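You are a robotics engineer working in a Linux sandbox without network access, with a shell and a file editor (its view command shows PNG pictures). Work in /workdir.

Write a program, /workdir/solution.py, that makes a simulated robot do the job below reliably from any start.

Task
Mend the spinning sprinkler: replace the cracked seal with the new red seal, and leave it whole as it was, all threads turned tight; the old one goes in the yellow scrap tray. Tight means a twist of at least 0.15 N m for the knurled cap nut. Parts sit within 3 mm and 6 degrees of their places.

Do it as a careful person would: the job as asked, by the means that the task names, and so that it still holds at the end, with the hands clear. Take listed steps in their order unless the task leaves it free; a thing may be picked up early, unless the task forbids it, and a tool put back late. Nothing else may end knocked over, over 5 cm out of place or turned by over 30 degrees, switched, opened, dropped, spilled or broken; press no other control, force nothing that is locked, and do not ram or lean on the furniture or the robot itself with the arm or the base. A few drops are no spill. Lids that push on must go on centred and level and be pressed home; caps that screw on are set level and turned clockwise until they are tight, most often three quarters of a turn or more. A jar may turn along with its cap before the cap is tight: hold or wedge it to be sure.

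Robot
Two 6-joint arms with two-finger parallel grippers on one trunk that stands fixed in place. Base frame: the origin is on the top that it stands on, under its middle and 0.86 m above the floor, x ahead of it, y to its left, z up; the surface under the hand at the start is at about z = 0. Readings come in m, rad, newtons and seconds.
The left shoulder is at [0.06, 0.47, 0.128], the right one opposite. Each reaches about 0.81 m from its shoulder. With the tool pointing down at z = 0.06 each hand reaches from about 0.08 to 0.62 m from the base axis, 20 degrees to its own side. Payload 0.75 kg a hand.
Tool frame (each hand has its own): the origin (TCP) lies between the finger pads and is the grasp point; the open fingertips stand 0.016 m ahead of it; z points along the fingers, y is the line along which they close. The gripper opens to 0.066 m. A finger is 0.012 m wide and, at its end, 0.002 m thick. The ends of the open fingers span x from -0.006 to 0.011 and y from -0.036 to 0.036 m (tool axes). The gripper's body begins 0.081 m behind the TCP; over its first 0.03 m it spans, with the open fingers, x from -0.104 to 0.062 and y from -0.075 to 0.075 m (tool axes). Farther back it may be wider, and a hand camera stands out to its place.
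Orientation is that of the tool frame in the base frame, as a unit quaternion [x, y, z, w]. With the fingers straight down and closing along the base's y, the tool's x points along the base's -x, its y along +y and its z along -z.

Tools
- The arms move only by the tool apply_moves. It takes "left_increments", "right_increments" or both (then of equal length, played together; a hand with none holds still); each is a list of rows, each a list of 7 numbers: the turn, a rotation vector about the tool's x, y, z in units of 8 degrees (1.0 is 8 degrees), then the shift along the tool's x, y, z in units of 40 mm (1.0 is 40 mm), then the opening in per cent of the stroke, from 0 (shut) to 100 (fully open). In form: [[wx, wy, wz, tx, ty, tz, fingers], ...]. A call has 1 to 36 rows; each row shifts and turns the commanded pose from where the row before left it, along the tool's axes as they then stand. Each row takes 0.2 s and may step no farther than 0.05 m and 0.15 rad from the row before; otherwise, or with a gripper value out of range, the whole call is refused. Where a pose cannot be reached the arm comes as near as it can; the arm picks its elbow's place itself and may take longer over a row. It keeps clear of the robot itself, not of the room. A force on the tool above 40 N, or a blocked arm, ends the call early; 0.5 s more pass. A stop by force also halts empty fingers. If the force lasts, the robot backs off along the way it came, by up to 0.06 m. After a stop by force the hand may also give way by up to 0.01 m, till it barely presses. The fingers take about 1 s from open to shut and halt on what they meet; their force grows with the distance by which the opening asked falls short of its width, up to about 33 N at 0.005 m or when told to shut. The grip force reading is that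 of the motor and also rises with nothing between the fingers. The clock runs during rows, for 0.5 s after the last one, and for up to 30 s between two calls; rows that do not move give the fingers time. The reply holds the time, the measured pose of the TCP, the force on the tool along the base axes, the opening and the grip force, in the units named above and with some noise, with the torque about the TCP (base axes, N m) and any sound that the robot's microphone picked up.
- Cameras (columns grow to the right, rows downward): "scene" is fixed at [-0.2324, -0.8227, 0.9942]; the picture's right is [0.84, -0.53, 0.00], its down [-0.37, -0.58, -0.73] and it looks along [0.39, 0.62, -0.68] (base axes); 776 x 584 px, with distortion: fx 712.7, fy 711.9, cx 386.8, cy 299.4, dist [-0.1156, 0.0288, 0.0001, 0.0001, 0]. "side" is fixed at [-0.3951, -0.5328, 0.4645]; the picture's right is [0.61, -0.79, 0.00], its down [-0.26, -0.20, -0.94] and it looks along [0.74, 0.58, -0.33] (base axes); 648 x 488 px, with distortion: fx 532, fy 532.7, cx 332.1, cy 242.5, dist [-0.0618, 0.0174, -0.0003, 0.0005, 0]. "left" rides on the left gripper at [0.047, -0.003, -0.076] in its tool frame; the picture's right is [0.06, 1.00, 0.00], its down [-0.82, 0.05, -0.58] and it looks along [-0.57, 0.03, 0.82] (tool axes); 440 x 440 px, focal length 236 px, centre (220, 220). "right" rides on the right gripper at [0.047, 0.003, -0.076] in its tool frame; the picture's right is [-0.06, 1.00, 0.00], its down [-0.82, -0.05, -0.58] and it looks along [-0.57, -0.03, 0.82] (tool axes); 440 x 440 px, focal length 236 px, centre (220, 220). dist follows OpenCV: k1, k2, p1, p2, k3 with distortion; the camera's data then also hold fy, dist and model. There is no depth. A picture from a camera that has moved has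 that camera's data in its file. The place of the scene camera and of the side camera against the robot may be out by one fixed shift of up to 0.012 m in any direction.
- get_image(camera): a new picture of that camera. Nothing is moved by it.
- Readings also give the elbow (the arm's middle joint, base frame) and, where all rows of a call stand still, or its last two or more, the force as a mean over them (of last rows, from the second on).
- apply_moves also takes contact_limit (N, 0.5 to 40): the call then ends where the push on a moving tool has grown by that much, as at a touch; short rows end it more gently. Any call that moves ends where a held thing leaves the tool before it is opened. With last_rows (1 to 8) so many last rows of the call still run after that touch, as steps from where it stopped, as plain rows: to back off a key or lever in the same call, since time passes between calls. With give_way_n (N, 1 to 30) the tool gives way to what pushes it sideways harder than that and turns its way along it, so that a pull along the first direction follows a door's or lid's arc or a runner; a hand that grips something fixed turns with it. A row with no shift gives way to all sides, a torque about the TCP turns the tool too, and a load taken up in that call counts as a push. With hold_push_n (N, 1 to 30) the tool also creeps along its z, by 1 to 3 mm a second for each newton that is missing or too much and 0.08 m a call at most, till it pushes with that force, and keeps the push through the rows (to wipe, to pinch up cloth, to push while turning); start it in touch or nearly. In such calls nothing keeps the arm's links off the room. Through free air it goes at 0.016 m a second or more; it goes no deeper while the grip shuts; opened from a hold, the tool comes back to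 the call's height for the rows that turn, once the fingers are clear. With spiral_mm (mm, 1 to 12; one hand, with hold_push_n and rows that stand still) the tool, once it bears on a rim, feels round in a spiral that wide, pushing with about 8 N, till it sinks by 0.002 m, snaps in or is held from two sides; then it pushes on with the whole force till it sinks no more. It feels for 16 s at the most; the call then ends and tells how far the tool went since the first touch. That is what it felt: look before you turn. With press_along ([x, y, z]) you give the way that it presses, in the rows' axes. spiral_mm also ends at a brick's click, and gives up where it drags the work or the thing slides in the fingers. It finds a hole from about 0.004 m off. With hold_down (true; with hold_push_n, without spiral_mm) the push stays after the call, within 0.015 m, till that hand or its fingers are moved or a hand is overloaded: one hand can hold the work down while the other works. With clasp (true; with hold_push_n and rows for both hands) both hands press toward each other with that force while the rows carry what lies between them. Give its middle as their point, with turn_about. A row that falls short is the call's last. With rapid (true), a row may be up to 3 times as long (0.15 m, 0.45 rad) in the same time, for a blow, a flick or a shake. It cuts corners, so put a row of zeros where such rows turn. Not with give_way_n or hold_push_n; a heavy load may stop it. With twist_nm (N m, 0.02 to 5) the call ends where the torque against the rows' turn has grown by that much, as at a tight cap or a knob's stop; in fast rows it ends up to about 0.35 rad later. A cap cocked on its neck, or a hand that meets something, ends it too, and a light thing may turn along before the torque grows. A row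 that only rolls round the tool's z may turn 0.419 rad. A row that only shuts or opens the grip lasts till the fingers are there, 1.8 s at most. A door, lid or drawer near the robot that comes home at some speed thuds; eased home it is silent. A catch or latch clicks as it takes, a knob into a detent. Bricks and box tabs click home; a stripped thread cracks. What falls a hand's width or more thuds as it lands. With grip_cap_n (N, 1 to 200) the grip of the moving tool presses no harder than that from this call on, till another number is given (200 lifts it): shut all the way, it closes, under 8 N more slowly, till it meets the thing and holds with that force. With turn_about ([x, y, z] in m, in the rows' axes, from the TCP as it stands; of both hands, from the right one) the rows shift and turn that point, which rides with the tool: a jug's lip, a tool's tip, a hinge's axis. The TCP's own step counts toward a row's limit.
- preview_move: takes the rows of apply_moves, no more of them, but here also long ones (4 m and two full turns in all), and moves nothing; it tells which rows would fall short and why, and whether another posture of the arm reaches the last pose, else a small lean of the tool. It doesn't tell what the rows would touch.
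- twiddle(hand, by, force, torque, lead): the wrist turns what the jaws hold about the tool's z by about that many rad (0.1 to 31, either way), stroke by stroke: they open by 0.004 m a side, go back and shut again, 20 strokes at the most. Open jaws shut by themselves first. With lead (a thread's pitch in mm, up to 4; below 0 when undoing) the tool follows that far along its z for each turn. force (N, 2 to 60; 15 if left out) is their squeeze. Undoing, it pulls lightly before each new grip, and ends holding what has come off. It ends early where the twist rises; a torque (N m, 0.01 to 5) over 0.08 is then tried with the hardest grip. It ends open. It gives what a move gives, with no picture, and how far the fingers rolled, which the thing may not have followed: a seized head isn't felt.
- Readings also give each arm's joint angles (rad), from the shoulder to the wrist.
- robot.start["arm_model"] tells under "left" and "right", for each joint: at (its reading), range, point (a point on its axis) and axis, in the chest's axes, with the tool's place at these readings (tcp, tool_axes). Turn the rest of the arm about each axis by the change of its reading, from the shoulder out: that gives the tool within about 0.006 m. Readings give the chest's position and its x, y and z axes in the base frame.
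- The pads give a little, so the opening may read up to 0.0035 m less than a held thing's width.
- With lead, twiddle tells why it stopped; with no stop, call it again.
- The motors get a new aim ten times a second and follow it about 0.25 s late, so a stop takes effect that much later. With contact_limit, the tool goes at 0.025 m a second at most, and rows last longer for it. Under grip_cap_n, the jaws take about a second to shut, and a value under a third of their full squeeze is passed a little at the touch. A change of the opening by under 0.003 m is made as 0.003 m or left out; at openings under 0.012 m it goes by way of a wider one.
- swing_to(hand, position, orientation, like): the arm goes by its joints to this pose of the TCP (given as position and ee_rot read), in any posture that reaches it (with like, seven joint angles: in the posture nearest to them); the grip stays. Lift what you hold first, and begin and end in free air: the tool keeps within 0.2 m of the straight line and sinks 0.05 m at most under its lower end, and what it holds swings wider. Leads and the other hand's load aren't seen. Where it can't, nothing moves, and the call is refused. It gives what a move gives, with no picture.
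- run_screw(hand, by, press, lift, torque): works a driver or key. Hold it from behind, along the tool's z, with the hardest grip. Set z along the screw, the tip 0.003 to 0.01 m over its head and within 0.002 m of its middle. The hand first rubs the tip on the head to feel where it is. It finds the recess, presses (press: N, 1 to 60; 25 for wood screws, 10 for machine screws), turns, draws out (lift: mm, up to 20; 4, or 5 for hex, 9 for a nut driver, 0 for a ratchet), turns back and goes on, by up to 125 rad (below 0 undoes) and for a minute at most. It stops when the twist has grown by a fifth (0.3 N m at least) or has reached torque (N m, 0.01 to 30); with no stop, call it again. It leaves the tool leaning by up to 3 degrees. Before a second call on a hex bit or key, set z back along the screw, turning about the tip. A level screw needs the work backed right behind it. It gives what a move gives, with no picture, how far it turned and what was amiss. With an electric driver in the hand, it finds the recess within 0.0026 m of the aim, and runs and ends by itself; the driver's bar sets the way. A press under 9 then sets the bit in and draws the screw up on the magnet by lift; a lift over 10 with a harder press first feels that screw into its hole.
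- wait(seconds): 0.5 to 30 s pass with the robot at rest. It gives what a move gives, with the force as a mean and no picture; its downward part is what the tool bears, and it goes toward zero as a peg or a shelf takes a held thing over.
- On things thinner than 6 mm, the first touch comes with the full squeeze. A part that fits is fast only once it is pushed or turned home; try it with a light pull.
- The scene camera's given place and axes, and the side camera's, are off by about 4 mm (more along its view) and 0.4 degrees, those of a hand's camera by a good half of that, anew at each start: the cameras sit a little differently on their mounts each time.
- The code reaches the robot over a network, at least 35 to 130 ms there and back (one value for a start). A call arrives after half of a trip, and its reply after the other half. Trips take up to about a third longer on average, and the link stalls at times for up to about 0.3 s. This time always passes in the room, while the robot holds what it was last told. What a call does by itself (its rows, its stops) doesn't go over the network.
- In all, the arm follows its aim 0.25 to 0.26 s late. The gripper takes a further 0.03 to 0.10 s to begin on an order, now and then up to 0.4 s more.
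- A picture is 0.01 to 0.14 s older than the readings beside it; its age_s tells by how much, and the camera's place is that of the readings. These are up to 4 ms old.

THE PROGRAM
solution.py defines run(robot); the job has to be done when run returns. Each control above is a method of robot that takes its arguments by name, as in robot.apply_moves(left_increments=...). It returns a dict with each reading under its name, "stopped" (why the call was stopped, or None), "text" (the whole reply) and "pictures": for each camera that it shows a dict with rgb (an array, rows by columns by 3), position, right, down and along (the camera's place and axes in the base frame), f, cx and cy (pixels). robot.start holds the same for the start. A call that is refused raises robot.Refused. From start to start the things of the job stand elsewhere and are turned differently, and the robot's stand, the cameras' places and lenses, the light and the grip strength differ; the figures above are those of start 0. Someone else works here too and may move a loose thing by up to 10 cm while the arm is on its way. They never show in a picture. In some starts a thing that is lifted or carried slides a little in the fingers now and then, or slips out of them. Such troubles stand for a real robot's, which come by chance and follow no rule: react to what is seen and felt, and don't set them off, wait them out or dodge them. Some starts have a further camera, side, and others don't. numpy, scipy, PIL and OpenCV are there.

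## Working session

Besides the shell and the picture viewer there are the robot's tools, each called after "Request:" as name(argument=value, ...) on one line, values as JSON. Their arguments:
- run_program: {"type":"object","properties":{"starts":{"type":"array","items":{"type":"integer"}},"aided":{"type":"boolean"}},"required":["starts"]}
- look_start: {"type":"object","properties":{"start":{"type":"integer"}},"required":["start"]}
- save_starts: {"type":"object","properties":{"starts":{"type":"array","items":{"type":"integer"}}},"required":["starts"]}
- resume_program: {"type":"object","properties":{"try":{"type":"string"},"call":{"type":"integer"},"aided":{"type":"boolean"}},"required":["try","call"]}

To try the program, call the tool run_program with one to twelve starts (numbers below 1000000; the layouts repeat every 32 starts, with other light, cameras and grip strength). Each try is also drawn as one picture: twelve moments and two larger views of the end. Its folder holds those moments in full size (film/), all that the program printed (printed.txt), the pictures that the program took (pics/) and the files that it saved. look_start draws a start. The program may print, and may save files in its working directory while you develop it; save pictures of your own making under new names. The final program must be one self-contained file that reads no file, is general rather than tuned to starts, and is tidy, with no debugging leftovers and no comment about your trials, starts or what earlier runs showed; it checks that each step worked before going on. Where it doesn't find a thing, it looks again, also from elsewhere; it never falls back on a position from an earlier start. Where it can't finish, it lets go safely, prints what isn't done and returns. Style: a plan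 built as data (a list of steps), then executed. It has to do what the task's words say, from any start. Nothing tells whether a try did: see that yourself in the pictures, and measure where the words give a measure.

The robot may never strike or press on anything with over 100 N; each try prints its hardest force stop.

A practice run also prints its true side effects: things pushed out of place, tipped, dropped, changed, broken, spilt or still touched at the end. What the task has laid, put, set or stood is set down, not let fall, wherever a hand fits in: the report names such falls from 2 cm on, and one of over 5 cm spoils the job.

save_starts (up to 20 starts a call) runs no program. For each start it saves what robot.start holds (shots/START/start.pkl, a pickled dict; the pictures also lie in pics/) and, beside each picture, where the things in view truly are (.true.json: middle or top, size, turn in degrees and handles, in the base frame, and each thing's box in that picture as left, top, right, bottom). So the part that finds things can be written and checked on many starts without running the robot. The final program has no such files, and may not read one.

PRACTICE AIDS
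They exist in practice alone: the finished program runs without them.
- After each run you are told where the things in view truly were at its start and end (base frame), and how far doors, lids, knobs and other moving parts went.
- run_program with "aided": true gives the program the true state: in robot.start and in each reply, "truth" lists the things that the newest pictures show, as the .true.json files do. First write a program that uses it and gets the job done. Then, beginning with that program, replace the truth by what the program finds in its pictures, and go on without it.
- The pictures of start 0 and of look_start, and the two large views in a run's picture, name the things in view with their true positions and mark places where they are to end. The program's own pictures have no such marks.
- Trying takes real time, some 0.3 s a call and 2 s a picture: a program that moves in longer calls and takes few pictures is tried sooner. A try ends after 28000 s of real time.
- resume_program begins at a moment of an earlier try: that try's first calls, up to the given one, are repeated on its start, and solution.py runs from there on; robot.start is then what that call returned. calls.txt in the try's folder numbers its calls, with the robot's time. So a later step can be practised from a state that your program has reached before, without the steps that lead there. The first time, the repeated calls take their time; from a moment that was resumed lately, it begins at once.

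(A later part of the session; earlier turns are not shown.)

View /workdir/m0.png

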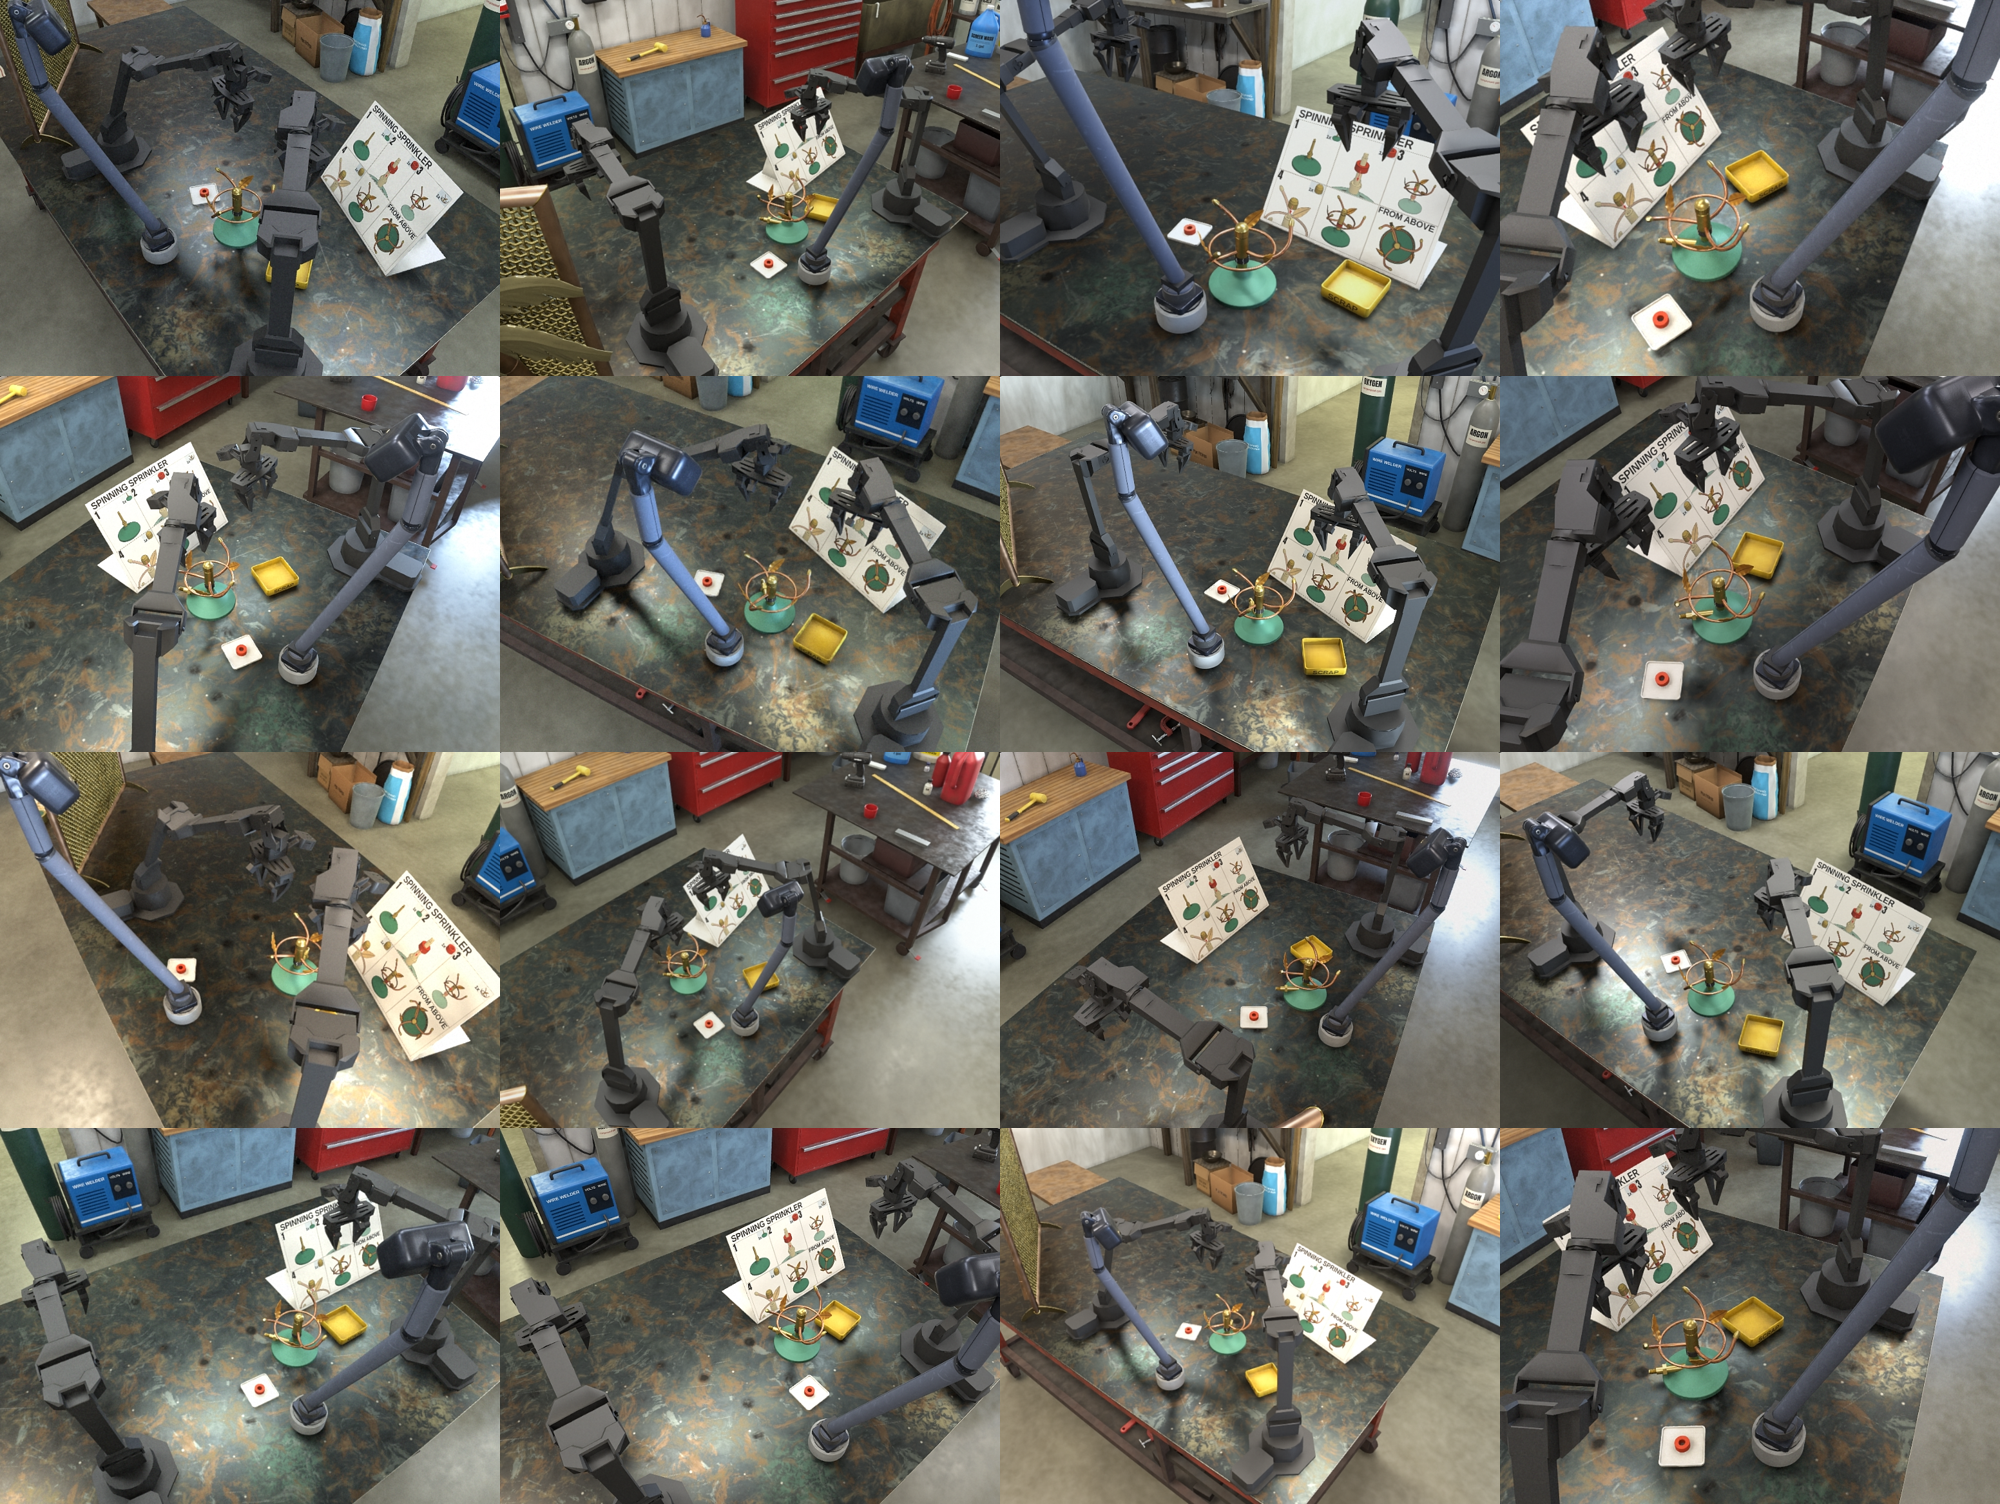

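View /workdir/m1.png

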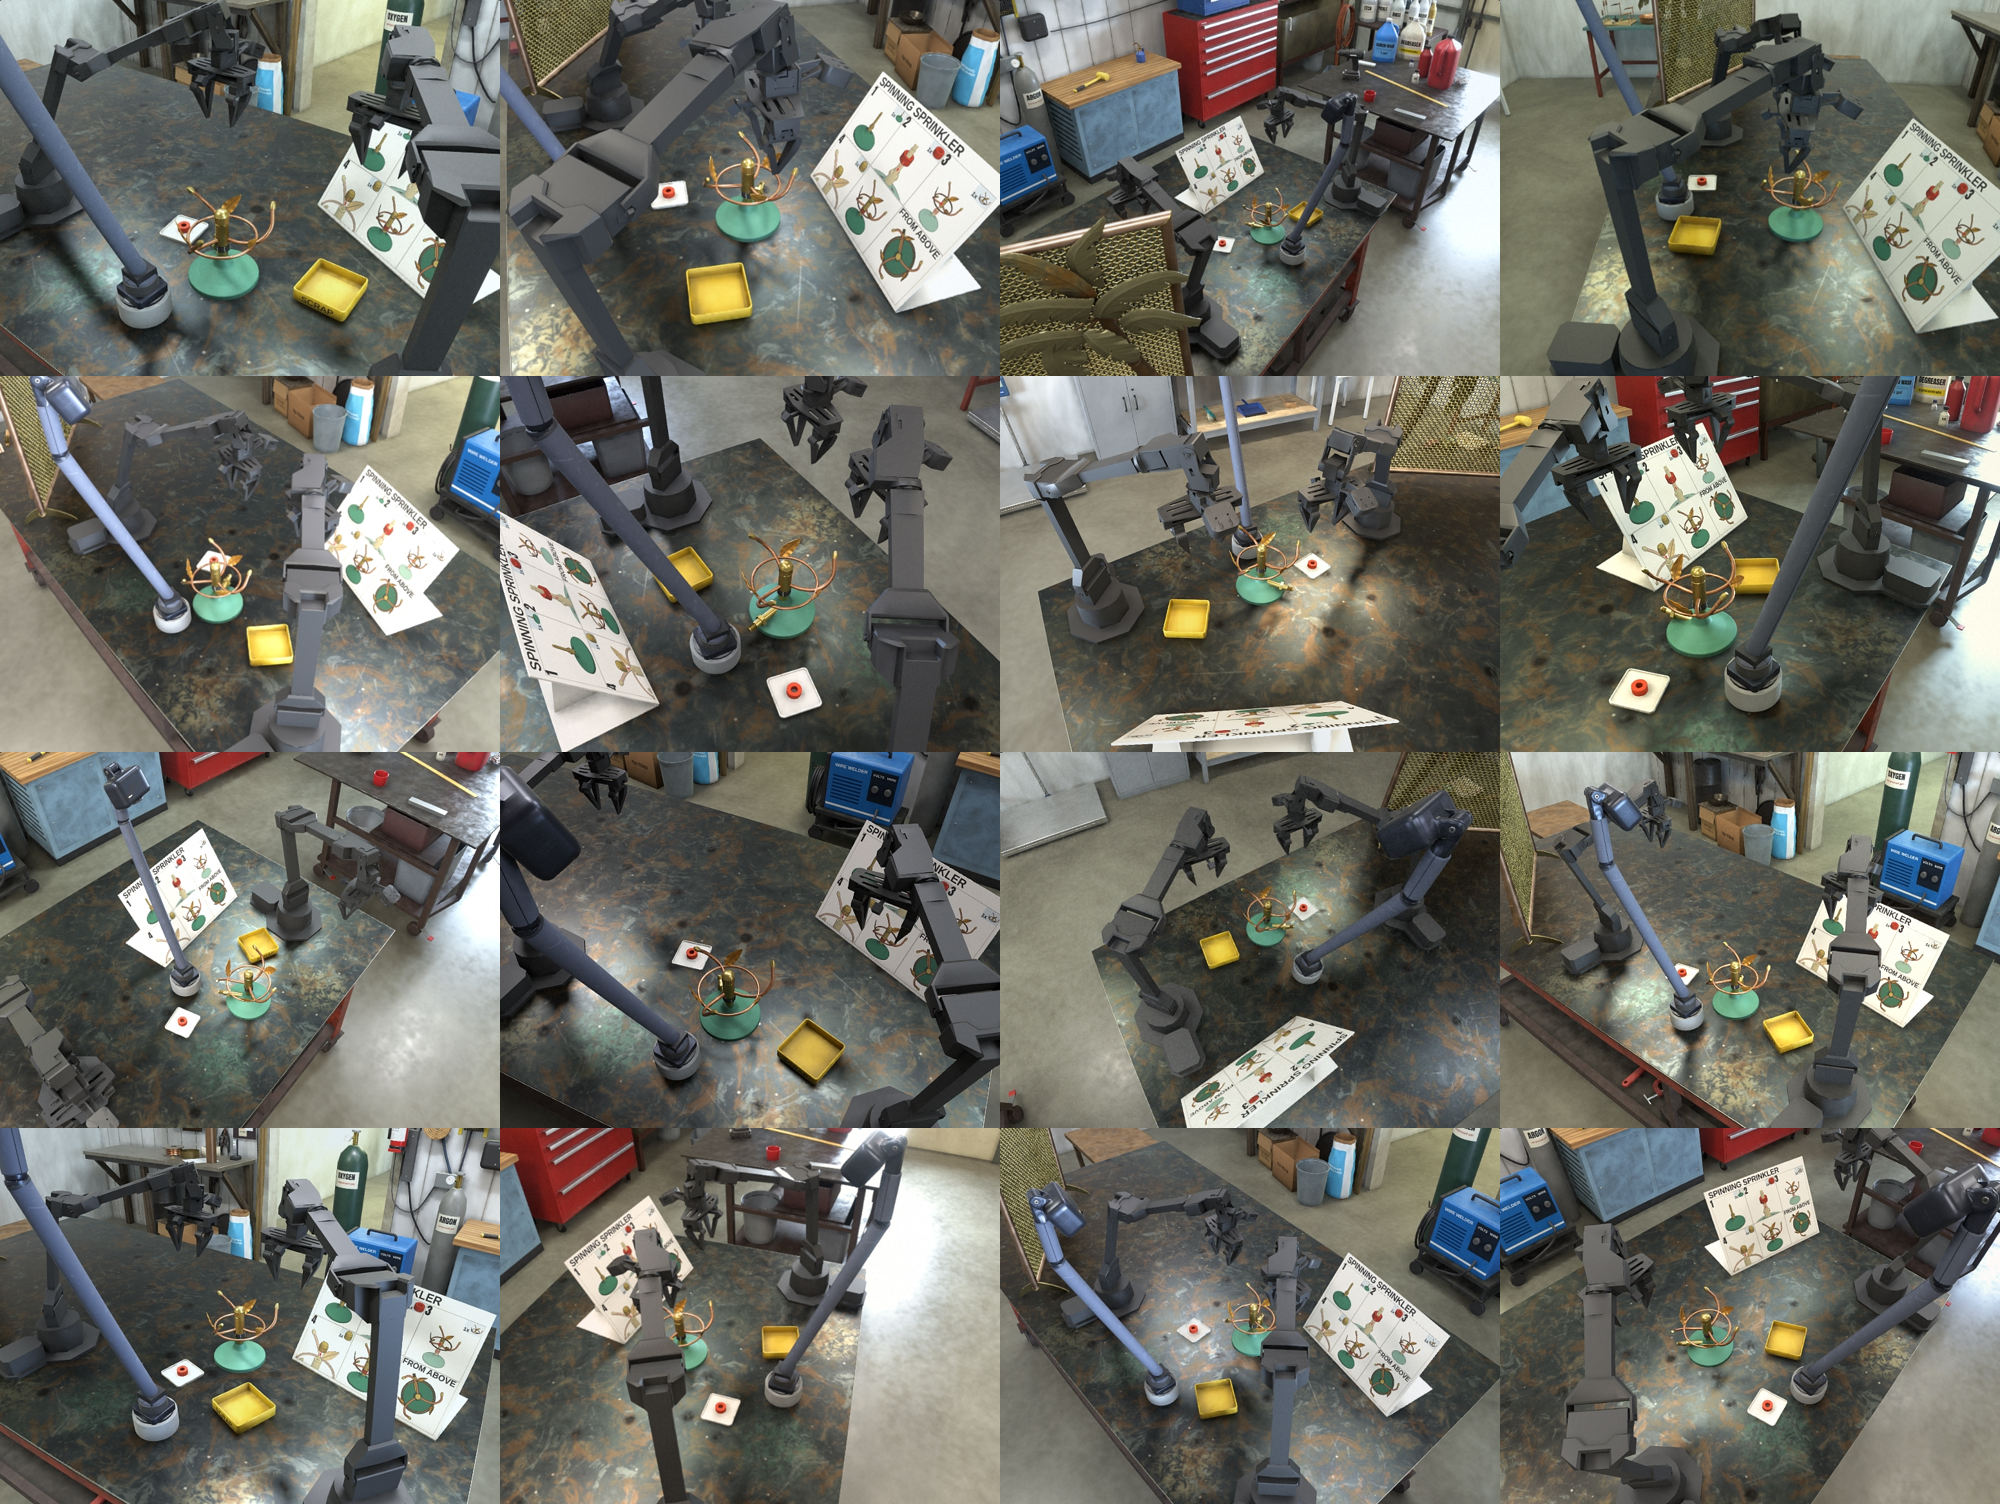

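```bash
cd /workdir && python3 - <<'E'
from PIL import Image
import json
L=[]
for s in range(32):
    for c in ('scene','side'):
        for t in json.load(open(f'shots/{s}/pics/000_{c}.true.json'))['things']:
            if t['name']=='sprinkler rotor':
                b=t['box'];L.append((b[2]-b[0],s,c,b))
L.sort(reverse=True)
print(L[:12])
W=Image.new('RGB',(1800,1200))
for i,(w,s,c,b) in enumerate(L[:6]):
    im=Image.open(f'shots/{s}/pics/000_{c}.png')
    cx=(b[0]+b[2])//2; cy=(b[1]+b[3])//2+w//6; h=int(w*0.62)
    W.paste(im.crop((cx-h,cy-h,cx+h,cy+h)).resize((600,600),Image.LANCZOS),((i%3)*600,(i//3)*600))
W.save('m2.png')
E
```

```text
[(161, 3, 'scene', [226, 249, 387, 391]), (160, 23, 'scene', [219, 256, 379, 378]), (157, 16, 'scene', [272, 290, 429, 404]), (152, 15, 'scene', [221, 245, 373, 374]), (151, 2, 'scene', [306, 309, 457, 422]), (149, 21, 'scene', [375, 244, 524, 364]), (148, 17, 'scene', [314, 203, 462, 319]), (140, 7, 'scene', [271, 255, 411, 383]), (139, 10, 'side', [218, 244, 357, 328]), (137, 25, 'scene', [290, 302, 427, 411]), (135, 5, 'side', [299, 236, 434, 323]), (133, 17, 'side', [191, 219, 324, 306])]
```

View /workdir/m2.png

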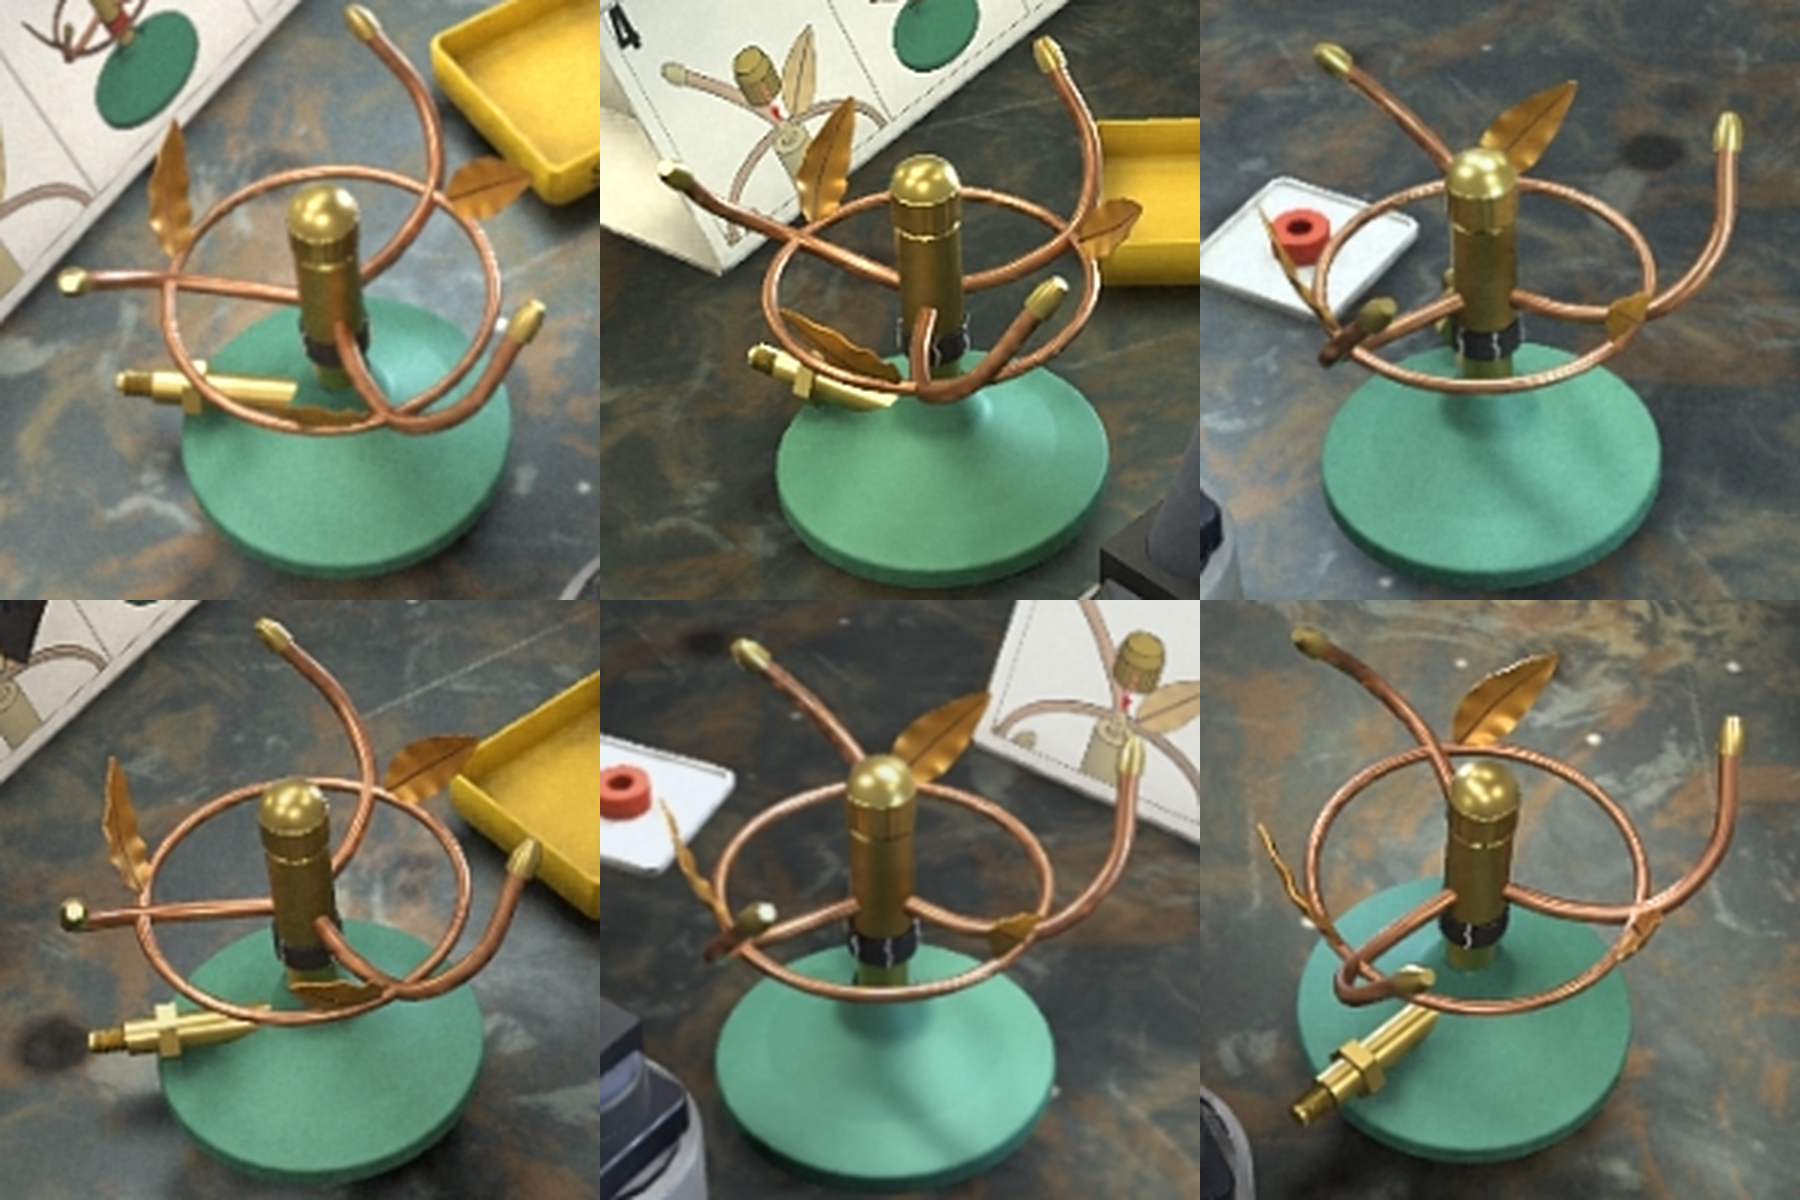

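```bash
mkdir -p /workdir/dev && cd /workdir
cat > solution.py <<'E'
import numpy as np, pickle, time, os
from scipy.spatial.transform import Rotation as Rot
LOG=[]
def pose(r,h): return np.array(r[h+'_position']), Rot.from_quat(r[h+'_ee_rot']).as_matrix()
def down(yaw): return Rot.from_euler('z',yaw).as_matrix()@np.diag([-1.,1,-1])
def rows(p0,R0,p1,R1,g,step=0.03,astep=0.14):
    w=Rot.from_matrix(R0.T@R1).as_rotvec()
    n=int(max(1,np.ceil(np.linalg.norm(p1-p0)/step),np.ceil(np.linalg.norm(w)/astep)))
    out=[];R=R0
    for i in range(n):
        out.append(list(np.degrees(w/n)/8)+list(R.T@(p1-p0)/n/0.04)+[g])
        R=R@Rot.from_rotvec(w/n).as_matrix()
    return [[float(x) for x in r] for r in out]
def run(robot):
    print(os.getcwd(), [a for a in dir(robot) if not a.startswith('_')])
    r=robot.start
    print(r.get('truth'))
    h='right'
    p,R=pose(r,h)
    def show(tag,r):
        q,S=pose(r,h)
        print(tag,r['time_s'],'meas-cmd',np.round((q-p)*1000,1),np.round(np.degrees(Rot.from_matrix(S@R.T).as_rotvec()),2),r[h+'_wrist_force'],r[h+'_moment'],r['stopped'],list(r['pictures']))
    t=time.time()
    r=robot.apply_moves(right_increments=[[0,0,0,0,0,0,100]])
    print(time.time()-t); print(r['text']); print([k for k in r])
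    show('zero',r)
    for i in range(3):
        r=robot.apply_moves(right_increments=[[0,0,0,0,0,0,100]]); show('zero',r)
    pl,Rl=pose(r,'left')
    r=robot.apply_moves(left_increments=rows(pl,Rl,np.array([0.3,0.3,0.28]),Rl,100))
    c=np.array([0.222,-0.05,0])
    print(robot.preview_move(right_increments=rows(p,R,np.array([.3,.2,.2]),R,100))['text'])
    for d,yaw in [((0,0,.28),0),((0.04,0,.28),0),((0,0,.24),0),((0,0,.21),0),((0,0,.19),0),((0.01,0,.19),0),((0,0,.19),0),((-0.01,0,.19),0),((0,0,.19),0),((0,0.01,.19),0),((0,0,.19),0),((0,-0.01,.19),0),((0,0,.19),0),((0,0,.19),0.6),((0,0,.19),1.2),((0,0,.19),1.8),((0,0,.19),1.2),((0,0,.19),-0.6)]:
        p1=c+d;R1=down(yaw)
        r=robot.apply_moves(right_increments=rows(p,R,p1,R1,100)+[[0,0,0,0,0,0,100]]*2)
        p,R=p1,R1
        show(str(d)+str(yaw),r)
        t=time.time()
        im=robot.get_image(camera=h)
        LOG.append(dict(r={k:v for k,v in r.items() if k!='pictures'},im={k:(v if k!='pictures' else {c:dict(q) for c,q in v.items()}) for k,v in im.items()}))
    print(time.time()-t, im['text'], list(im))
    pickle.dump(LOG,open('log.pkl','wb'))
E
```

```text
(no output)
```

Request:
run_program(starts=[0], aided=true)

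```text
start 0: the program ran to its end; ended at 35 s after 42 calls; force stops 0; side effects: none; picture: runs/003_start0/film.png
truly, at the start (base frame, m): sprinkler foot middle [0.227, -0.047, 0.073], turned -63.0 degrees; red seal middle [0.211, 0.13, 0.011], turned -109.0 degrees; sprinkler rotor middle [0.214, -0.052, 0.125], turned -63.0 degrees; knurled cap nut middle [0.222, -0.05, 0.149], turned -63.0 degrees; cracked seal middle [0.222, -0.05, 0.077], turned -63.0 degrees; yellow scrap tray top [0.262, -0.247, 0.004], turned -47.0 degrees; yellow scrap tray middle [0.262, -0.247, 0.014], turned -47.0 degrees; spares dish middle [0.211, 0.13, 0.004], turned -109.0 degrees; sprinkler leaflet middle [0.606, -0.229, 0.133], turned -105.0 degrees
truly, at the end (base frame, m): sprinkler foot middle [0.227, -0.047, 0.073], turned -63.0 degrees; red seal middle [0.211, 0.13, 0.011], turned -109.0 degrees; sprinkler rotor middle [0.214, -0.052, 0.125], turned -63.0 degrees; knurled cap nut middle [0.222, -0.05, 0.149], turned -63.0 degrees; cracked seal middle [0.222, -0.05, 0.077], turned -63.0 degrees; yellow scrap tray top [0.262, -0.247, 0.004], turned -47.0 degrees; yellow scrap tray middle [0.262, -0.247, 0.014], turned -47.0 degrees; spares dish middle [0.211, 0.13, 0.004], turned -109.0 degrees; sprinkler leaflet middle [0.606, -0.229, 0.133], turned -105.0 degrees
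[]
zero 2.3 meas-cmd [0.  0.  0.1] [ 0.11  0.   -0.  ] [-0.8, -0.2, -1.0] [-0.05, -0.09, -0.02] None []
zero 3.1 meas-cmd [0.1 0.  0.1] [ 0.11  0.   -0.  ] [-0.8, 0.0, 0.2] [-0.03, -0.06, -0.03] None []
right hand would fall short: row 7, 8, 9, 10, 11, 12, 13, 14 (row 7: the arm is stretched; short by 0.013 m and 0.0 rad; no clear posture reaches the last pose from here)
(0, 0, 0.28)0 7.5 meas-cmd [-1.9 -0.4  3.2] [ 0.34 -0.34  0.23] [-6.4, -16.1, -10.5] [0.33, -0.08, 0.03] None []
(0.04, 0, 0.28)0 8.9 meas-cmd [-1.5 -0.8  2.7] [ 0.23 -0.34  0.23] [-8.5, -16.0, -10.8] [0.31, -0.16, -0.04] None []
(0, 0, 0.24)0 10.4 meas-cmd [  1.7   3.9 -12.5] [-1.6   0.34  0.23] [6.4, 16.4, 6.8] [-0.28, 0.18, 0.02] None []
(0, 0, 0.21)0 11.6 meas-cmd [  1.6   3.5 -12.1] [-1.6   0.34  0.23] [6.7, 16.3, 5.2] [-0.3, 0.16, 0.03] None []
(0, 0, 0.19)0 12.9 meas-cmd [  1.5   2.9 -11.9] [-1.38  0.34  0.23] [6.1, 14.0, 3.8] [-0.27, 0.16, 0.0] None []
(0.01, 0, 0.19)0 14.1 meas-cmd [-1.3  1.6 -9.5] [-1.03  0.23  0.23] [-1.5, -4.0, -5.5] [0.3, -0.07, -0.03] None []
(0, 0, 0.19)0 15.4 meas-cmd [  3.    0.5 -12.2] [-1.49  0.34  0.11] [6.2, 15.3, 3.7] [-0.3, 0.16, 0.04] None []
(-0.01, 0, 0.19)0 16.6 meas-cmd [  2.5   1.9 -11.3] [-1.49  0.34  0.23] [5.7, 14.6, 3.3] [-0.27, 0.19, 0.04] None []
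(0, 0, 0.19)0 17.9 meas-cmd [-0.1  0.3 -8.9] [-1.15  0.23  0.11] [-2.3, -3.8, -5.2] [0.26, -0.05, -0.01] None []
(0, 0.01, 0.19)0 19.1 meas-cmd [ 1.4 -1.8  0.9] [ 0.23 -0.34  0.23] [-3.9, -12.9, -5.7] [0.31, -0.07, 0.02] None []
(0, 0, 0.19)0 20.4 meas-cmd [ -0.4   2.7 -10.4] [-1.38  0.34  0.11] [4.8, 13.6, 3.3] [-0.29, 0.16, -0.02] None []
(0, -0.01, 0.19)0 21.6 meas-cmd [  0.7   2.  -11.1] [-1.49  0.34  0.11] [5.5, 15.0, 3.7] [-0.29, 0.13, -0.04] None []
(0, 0, 0.19)0 22.8 meas-cmd [ 0.3 -1.9 -0.6] [-0.11 -0.23  0.11] [-3.2, -10.9, -5.4] [0.34, -0.03, 0.03] None []
(0, 0, 0.19)0.6 24.9 meas-cmd [ 0.6 -1.3  0.6] [ 0.1  -0.33 -0.41] [-2.5, -7.8, -2.1] [-0.11, 0.1, -0.06] None []
(0, 0, 0.19)1.2 26.9 meas-cmd [ 0.7 -1.1  0.7] [ 0.16 -0.44 -0.26] [-1.2, -4.3, -0.2] [0.05, 0.06, 0.01] None []
(0, 0, 0.19)1.8 28.9 meas-cmd [ 0.8 -0.9  0.7] [ 0.2  -0.3  -0.22] [-1.5, -4.5, -0.7] [0.05, 0.06, -0.02] None []
(0, 0, 0.19)1.2 31.0 meas-cmd [ 0.2 -0.4  0.7] [ 0.16 -0.44  0.15] [-0.6, -1.6, 1.9] [-0.31, 0.01, 0.0] None []
(0, 0, 0.19)-0.6 34.6 meas-cmd [ 0.3 -0.4  0.6] [ 0.08 -0.51  0.3 ] [-1.3, -6.3, -2.3] [0.14, 0.01, 0.01] None []
2.442018747329712 taken ['stopped', 'text', 'taken', 'truth', 'pictures']
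```

```bash
cd /workdir; ls runs runs/003_start0 runs/003_start0/pics | head -50; head -c 5000 runs/003_start0/printed.txt | cut -c1-900; head -8 runs/003_start0/calls.txt | cut -c1-200
```

```text
runs:
003_start0

runs/003_start0:
calls.txt
film
film.png
log.pkl
pics
printed.txt
solution.py

runs/003_start0/pics:
000_left.json
000_left.png
000_right.json
000_right.png
000_scene.json
000_scene.png
000_side.json
000_side.png
009_right.json
009_right.png
011_right.json
011_right.png
014_right.json
014_right.png
016_right.json
016_right.png
018_right.json
018_right.png
020_right.json
020_right.png
022_right.json
022_right.png
025_right.json
025_right.png
027_right.json
027_right.png
029_right.json
029_right.png
031_right.json
031_right.png
034_right.json
034_right.png
036_right.json
036_right.png
038_right.json
038_right.png
041_right.json
/workdir/runs/003_start0 ['Refused', 'start']
[{'name': 'sprinkler foot', 'centre': [0.227, -0.047, 0.073], 'size': [0.144, 0.155, 0.146], 'yaw': -63.0, 'tilt': 0, 'foot_top_z': [0.0, 0.146]}, {'name': 'red seal', 'centre': [0.211, 0.13, 0.011], 'size': [0.029, 0.028, 0.014], 'yaw': -109.0, 'tilt': 0, 'foot_top_z': [0.004, 0.018]}, {'name': 'sprinkler rotor', 'centre': [0.214, -0.052, 0.125], 'size': [0.187, 0.191, 0.083], 'yaw': -63.0, 'tilt': 0, 'foot_top_z': [0.084, 0.167]}, {'name': 'knurled cap nut', 'centre': [0.222, -0.05, 0.149], 'size': [0.028, 0.027, 0.026], 'yaw': -63.0, 'tilt': 0, 'foot_top_z': [0.136, 0.162]}, {'name': 'cracked seal', 'centre': [0.222, -0.05, 0.077], 'size': [0.029, 0.028, 0.014], 'yaw': -63.0, 'tilt': 0, 'foot_top_z': [0.07, 0.084]}, {'name': 'yellow scrap tray', 'top': [0.262, -0.247, 0.004], 'size': [0.1, 0.1], 'yaw': -47.0}, {'name': 'yellow scrap tray', 'centre': [0.262, -0.247, 0.014], 'size': [0.
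0.6753568649291992
time_s: 0.8
left_position: [0.2814, 0.0729, 0.2829]
left_ee_rot: [0.001, 1.0, 0.005, -0.003]
left_wrist_force: [-1.0, 0.8, -1.9]
left_mean force: [-1.2, 1.61, -0.99]
left_moment: [-0.15, 0.0, -0.04]
left_width: 0.0661
left_grip_force: 0.0
left_joint angles: [1.063, 0.415, 0.0, 0.801, 0.0, 1.937, 1.061]
left_elbow: [0.145, 0.3171, 0.379]
right_position: [0.2908, -0.2024, 0.2847]
right_ee_rot: [-0.001, 1.0, -0.004, -0.002]
right_wrist_force: [-0.8, -0.1, -1.2]
right_mean force: [-0.58, 0.17, -0.94]
right_moment: [-0.05, -0.07, -0.05]
right_width: 0.0661
right_grip_force: 0.1
right_joint angles: [0.86, 0.002, 0.0, 1.379, -0.002, 1.768, 0.857]
right_elbow: [0.0991, -0.424, 0.4281]
right joints allow a turn about the tool's z of: [2.094, -3.84]
chest position: [-0.0003, 0.0001, 0.1281]
chest axes: [[1.0, 0.0, 0.0], [0.0, 1.0, 0.0], [0.0, 0.0, 1.0]]
['stopped', 'text', 'time_s', 'left_position', 'left_ee_rot', 'left_wrist_force', 'left_mean force', 'left_moment', 'left_width', 'left_grip_force', 'left_joint angles', 'left_elbow', 'right_position', 'right_ee_rot', 'right_wrist_force', 'right_mean force', 'right_moment', 'right_width', 'right_grip_force', 'right_joint angles', 'right_elbow', "right joints allow a turn about the tool's z of", 'chest position', 'chest axes', 'truth', 'pictures']
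zero 0.8 meas-cmd [0. 0. 0.] [0.   0.   0.11] [-0.8, -0.1, -1.2] [-0.05, -0.07, -0.05] None []
zero 1.6 meas-cmd [0. 0. 0.] [0. 0. 0.] [0.0, -0.2, -0.5] [-0.03, -0.06, -0.04] None []
zero 2.3 meas-cmd [0.  0.  0.1] [ 0.11  0.   -0.  ] [-0.8, -0.2, -1.0] [-0.05, -0.09, -0.02] None []
zero 3.1 meas-cmd [0.1 0.  0.1] [ 0.11  0.   -0.  ] [-0.8, 0.0, 0.2] [-0.03, -0.06, -0.03] None []
right hand would fall short: row 7, 8, 9, 10, 11, 12, 13, 14 (row 7: the arm is stretched; short by 0.013 m and 0.0 rad; no clear posture reaches the last pose from here)
(0, 0, 0.28)0 7.5 meas-cmd [-1.9 -0.4  3.2] [ 0.34 -0.34  0.23] [-6.4, -16.1, -10.5] [0.33, -0.08, 0.03] None []
(0.04, 0, 0.28)0 8.9 meas-cmd [-1.5 -0.8  2.7] [ 0.23 -0.34  0.23] [-8.5, -16.0, -10.8] [0.31, -0.16, -0.04] None []
(0, 0, 0.24)0 10.4 meas-cmd [  1.7   3.9 -12.5] [-1.6   0.34  0.23] [6.4, 16.4, 6.8] [-0.28, 0.18, 0.02] None []
(0, 0, 0.21)0 11.6 meas-cmd [  1.6   3.5 -12.1] [-1.6   0.34  0.23] [6.7, 16.3, 5.2] [-0.3, 0.16, 0.03] None []
(0, 0, 0.19)0 12.9 meas-cmd [  1.5   2.9 -11.9] [-1.38  0.34  0.23] [6.1, 14.0, 3.8] [-0.27, 0.16, 0.0] None []
(0.01, 0, 0.19)0 14.1 meas-cmd [-1.3  1.6 -9.5] [-1.03  0.23  0.23] [-1.5, -4.0, -5.5] [0.3, -0.07, -0.03] None []
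(0, 0, 0.19)0 15.4 meas-cmd [  3.    0.5 -12.2] [-1.49  0.34  0.11] [6.2, 15.3, 3.7] [-0.3, 0.16, 0.04] None []
(-0.01, 0, 0.19)0 16.6 meas-cmd [  2.5   1.9 -11.3] [-1.49  0.34  0.23] [5.7, 14.6, 3.3] [-0.27, 0.19, 0.04] None []
(0, 0, 0.19)0 17.9 meas-cmd [-0.1  0.3 -8.9] [-1.15  0.23  0.11] [-2.3, -3.8, -5.2] [0.26, -0.05, -0.01] None []
(0, 0.01, 0.19)0 19.1 meas-cmd [ 1.4 -1.8  0.9] [ 0.23 -0.34  0.23] [-3.9, -12.9, -5.7] [0.31, -0.07, 0.02] None []
(0, 0, 0.19)0 20.4 meas-cmd [ -0.4   2.7 -10.4] [-1.38  0.34  0.11] [4.8, 13.6, 3.3] [-0.29, 0.16, -0.02] None []
(0, -0.01, 0.19)0 21.6 meas-cmd [  0.7   2.  -11.1] [-1.49  0.34  0.11] [5.5, 15.0, 3.7] [-0.29, 0.13, -0.04] None []
(0, 0, 0.19)0 22.8 meas-cmd [ 0.3 -1.9 -0.6] [-0.11 -0.23  0.11] [-3.2, -10.9, -5.4] [0.34, -0.03, 0.03] None []
(0, 0, 0.19)0.6 24.9 meas-cmd [ 0.6 -1.3  0.6] [ 0.1  -0.33 -0.41] [-2.5, -7.8, -2.1] [-0.11, 0.1, -0.06] None []
(0, 0, 0.19)1.2 26.9 meas-cmd [ 0.7 -1.1  0.7] [ 0.16 -0.44 -0.26] [-1.2, -4.3, -0.2] [0.05, 0.06, 0.01] None []
(0, 0, 0.19)1.8 28.9 meas-cmd [ 0.8 -0.9  0.7] [ 0.2  -0.3  -0.22] [-1.5, -4.5, -0.7] [0.05, 0.06, 
1 0.8 s apply_moves
2 1.6 s apply_moves
3 2.3 s apply_moves
4 3.1 s apply_moves
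5 5.3 s apply_moves
6 5.3 s preview_move
7 7.5 s apply_moves
8 7.6 s get_image
```

```bash
cd /workdir && cat > dev/u.py <<'E'
import numpy as np, pickle, cv2, glob, json, os
from PIL import Image
def mont(ims,name,cols=4,size=None,labels=None):
    ims=[np.ascontiguousarray(i) for i in ims]
    if size: ims=[cv2.resize(i,size,interpolation=cv2.INTER_CUBIC if size[0]>i.shape[1] else cv2.INTER_AREA) for i in ims]
    h,w=ims[0].shape[:2]; n=(len(ims)+cols-1)//cols
    W=np.zeros((n*h,cols*w,3),np.uint8)
    for k,i in enumerate(ims):
        if i.ndim==2: i=np.dstack([i]*3)
        i=i.copy()
        if labels: cv2.putText(i,str(labels[k]),(4,14),0,0.5,(255,255,0),1)
        W[k//cols*h:k//cols*h+h,k%cols*w:k%cols*w+w]=i
    Image.fromarray(W).save(name)
E
python3 - <<'E'
import sys;sys.path.insert(0,'dev')
from u import *
L=pickle.load(open('runs/003_start0/log.pkl','rb'))
mont([L[i]['im']['pictures']['right']['rgb'] for i in (0,2,4,8,15,17)],'v.png',3,(600,600))
print(L[4]['im']['truth'][0], {k:v for k,v in L[4]['im']['pictures']['right'].items() if k!='rgb'})
E
```

```text
{'name': 'sprinkler foot', 'centre': [0.227, -0.047, 0.073], 'size': [0.144, 0.155, 0.146], 'yaw': -63.0, 'tilt': 0, 'foot_top_z': [0.0, 0.146]} {'position': array([ 0.1767, -0.0424,  0.254 ]), 'right': array([ 0.0551,  0.9982, -0.0249]), 'down': array([ 0.821 , -0.0311,  0.57  ]), 'along': array([ 0.5682, -0.0519, -0.8213]), 'f': 236.4, 'cx': 220.0, 'cy': 220.0, 'age_s': 0.051}
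```

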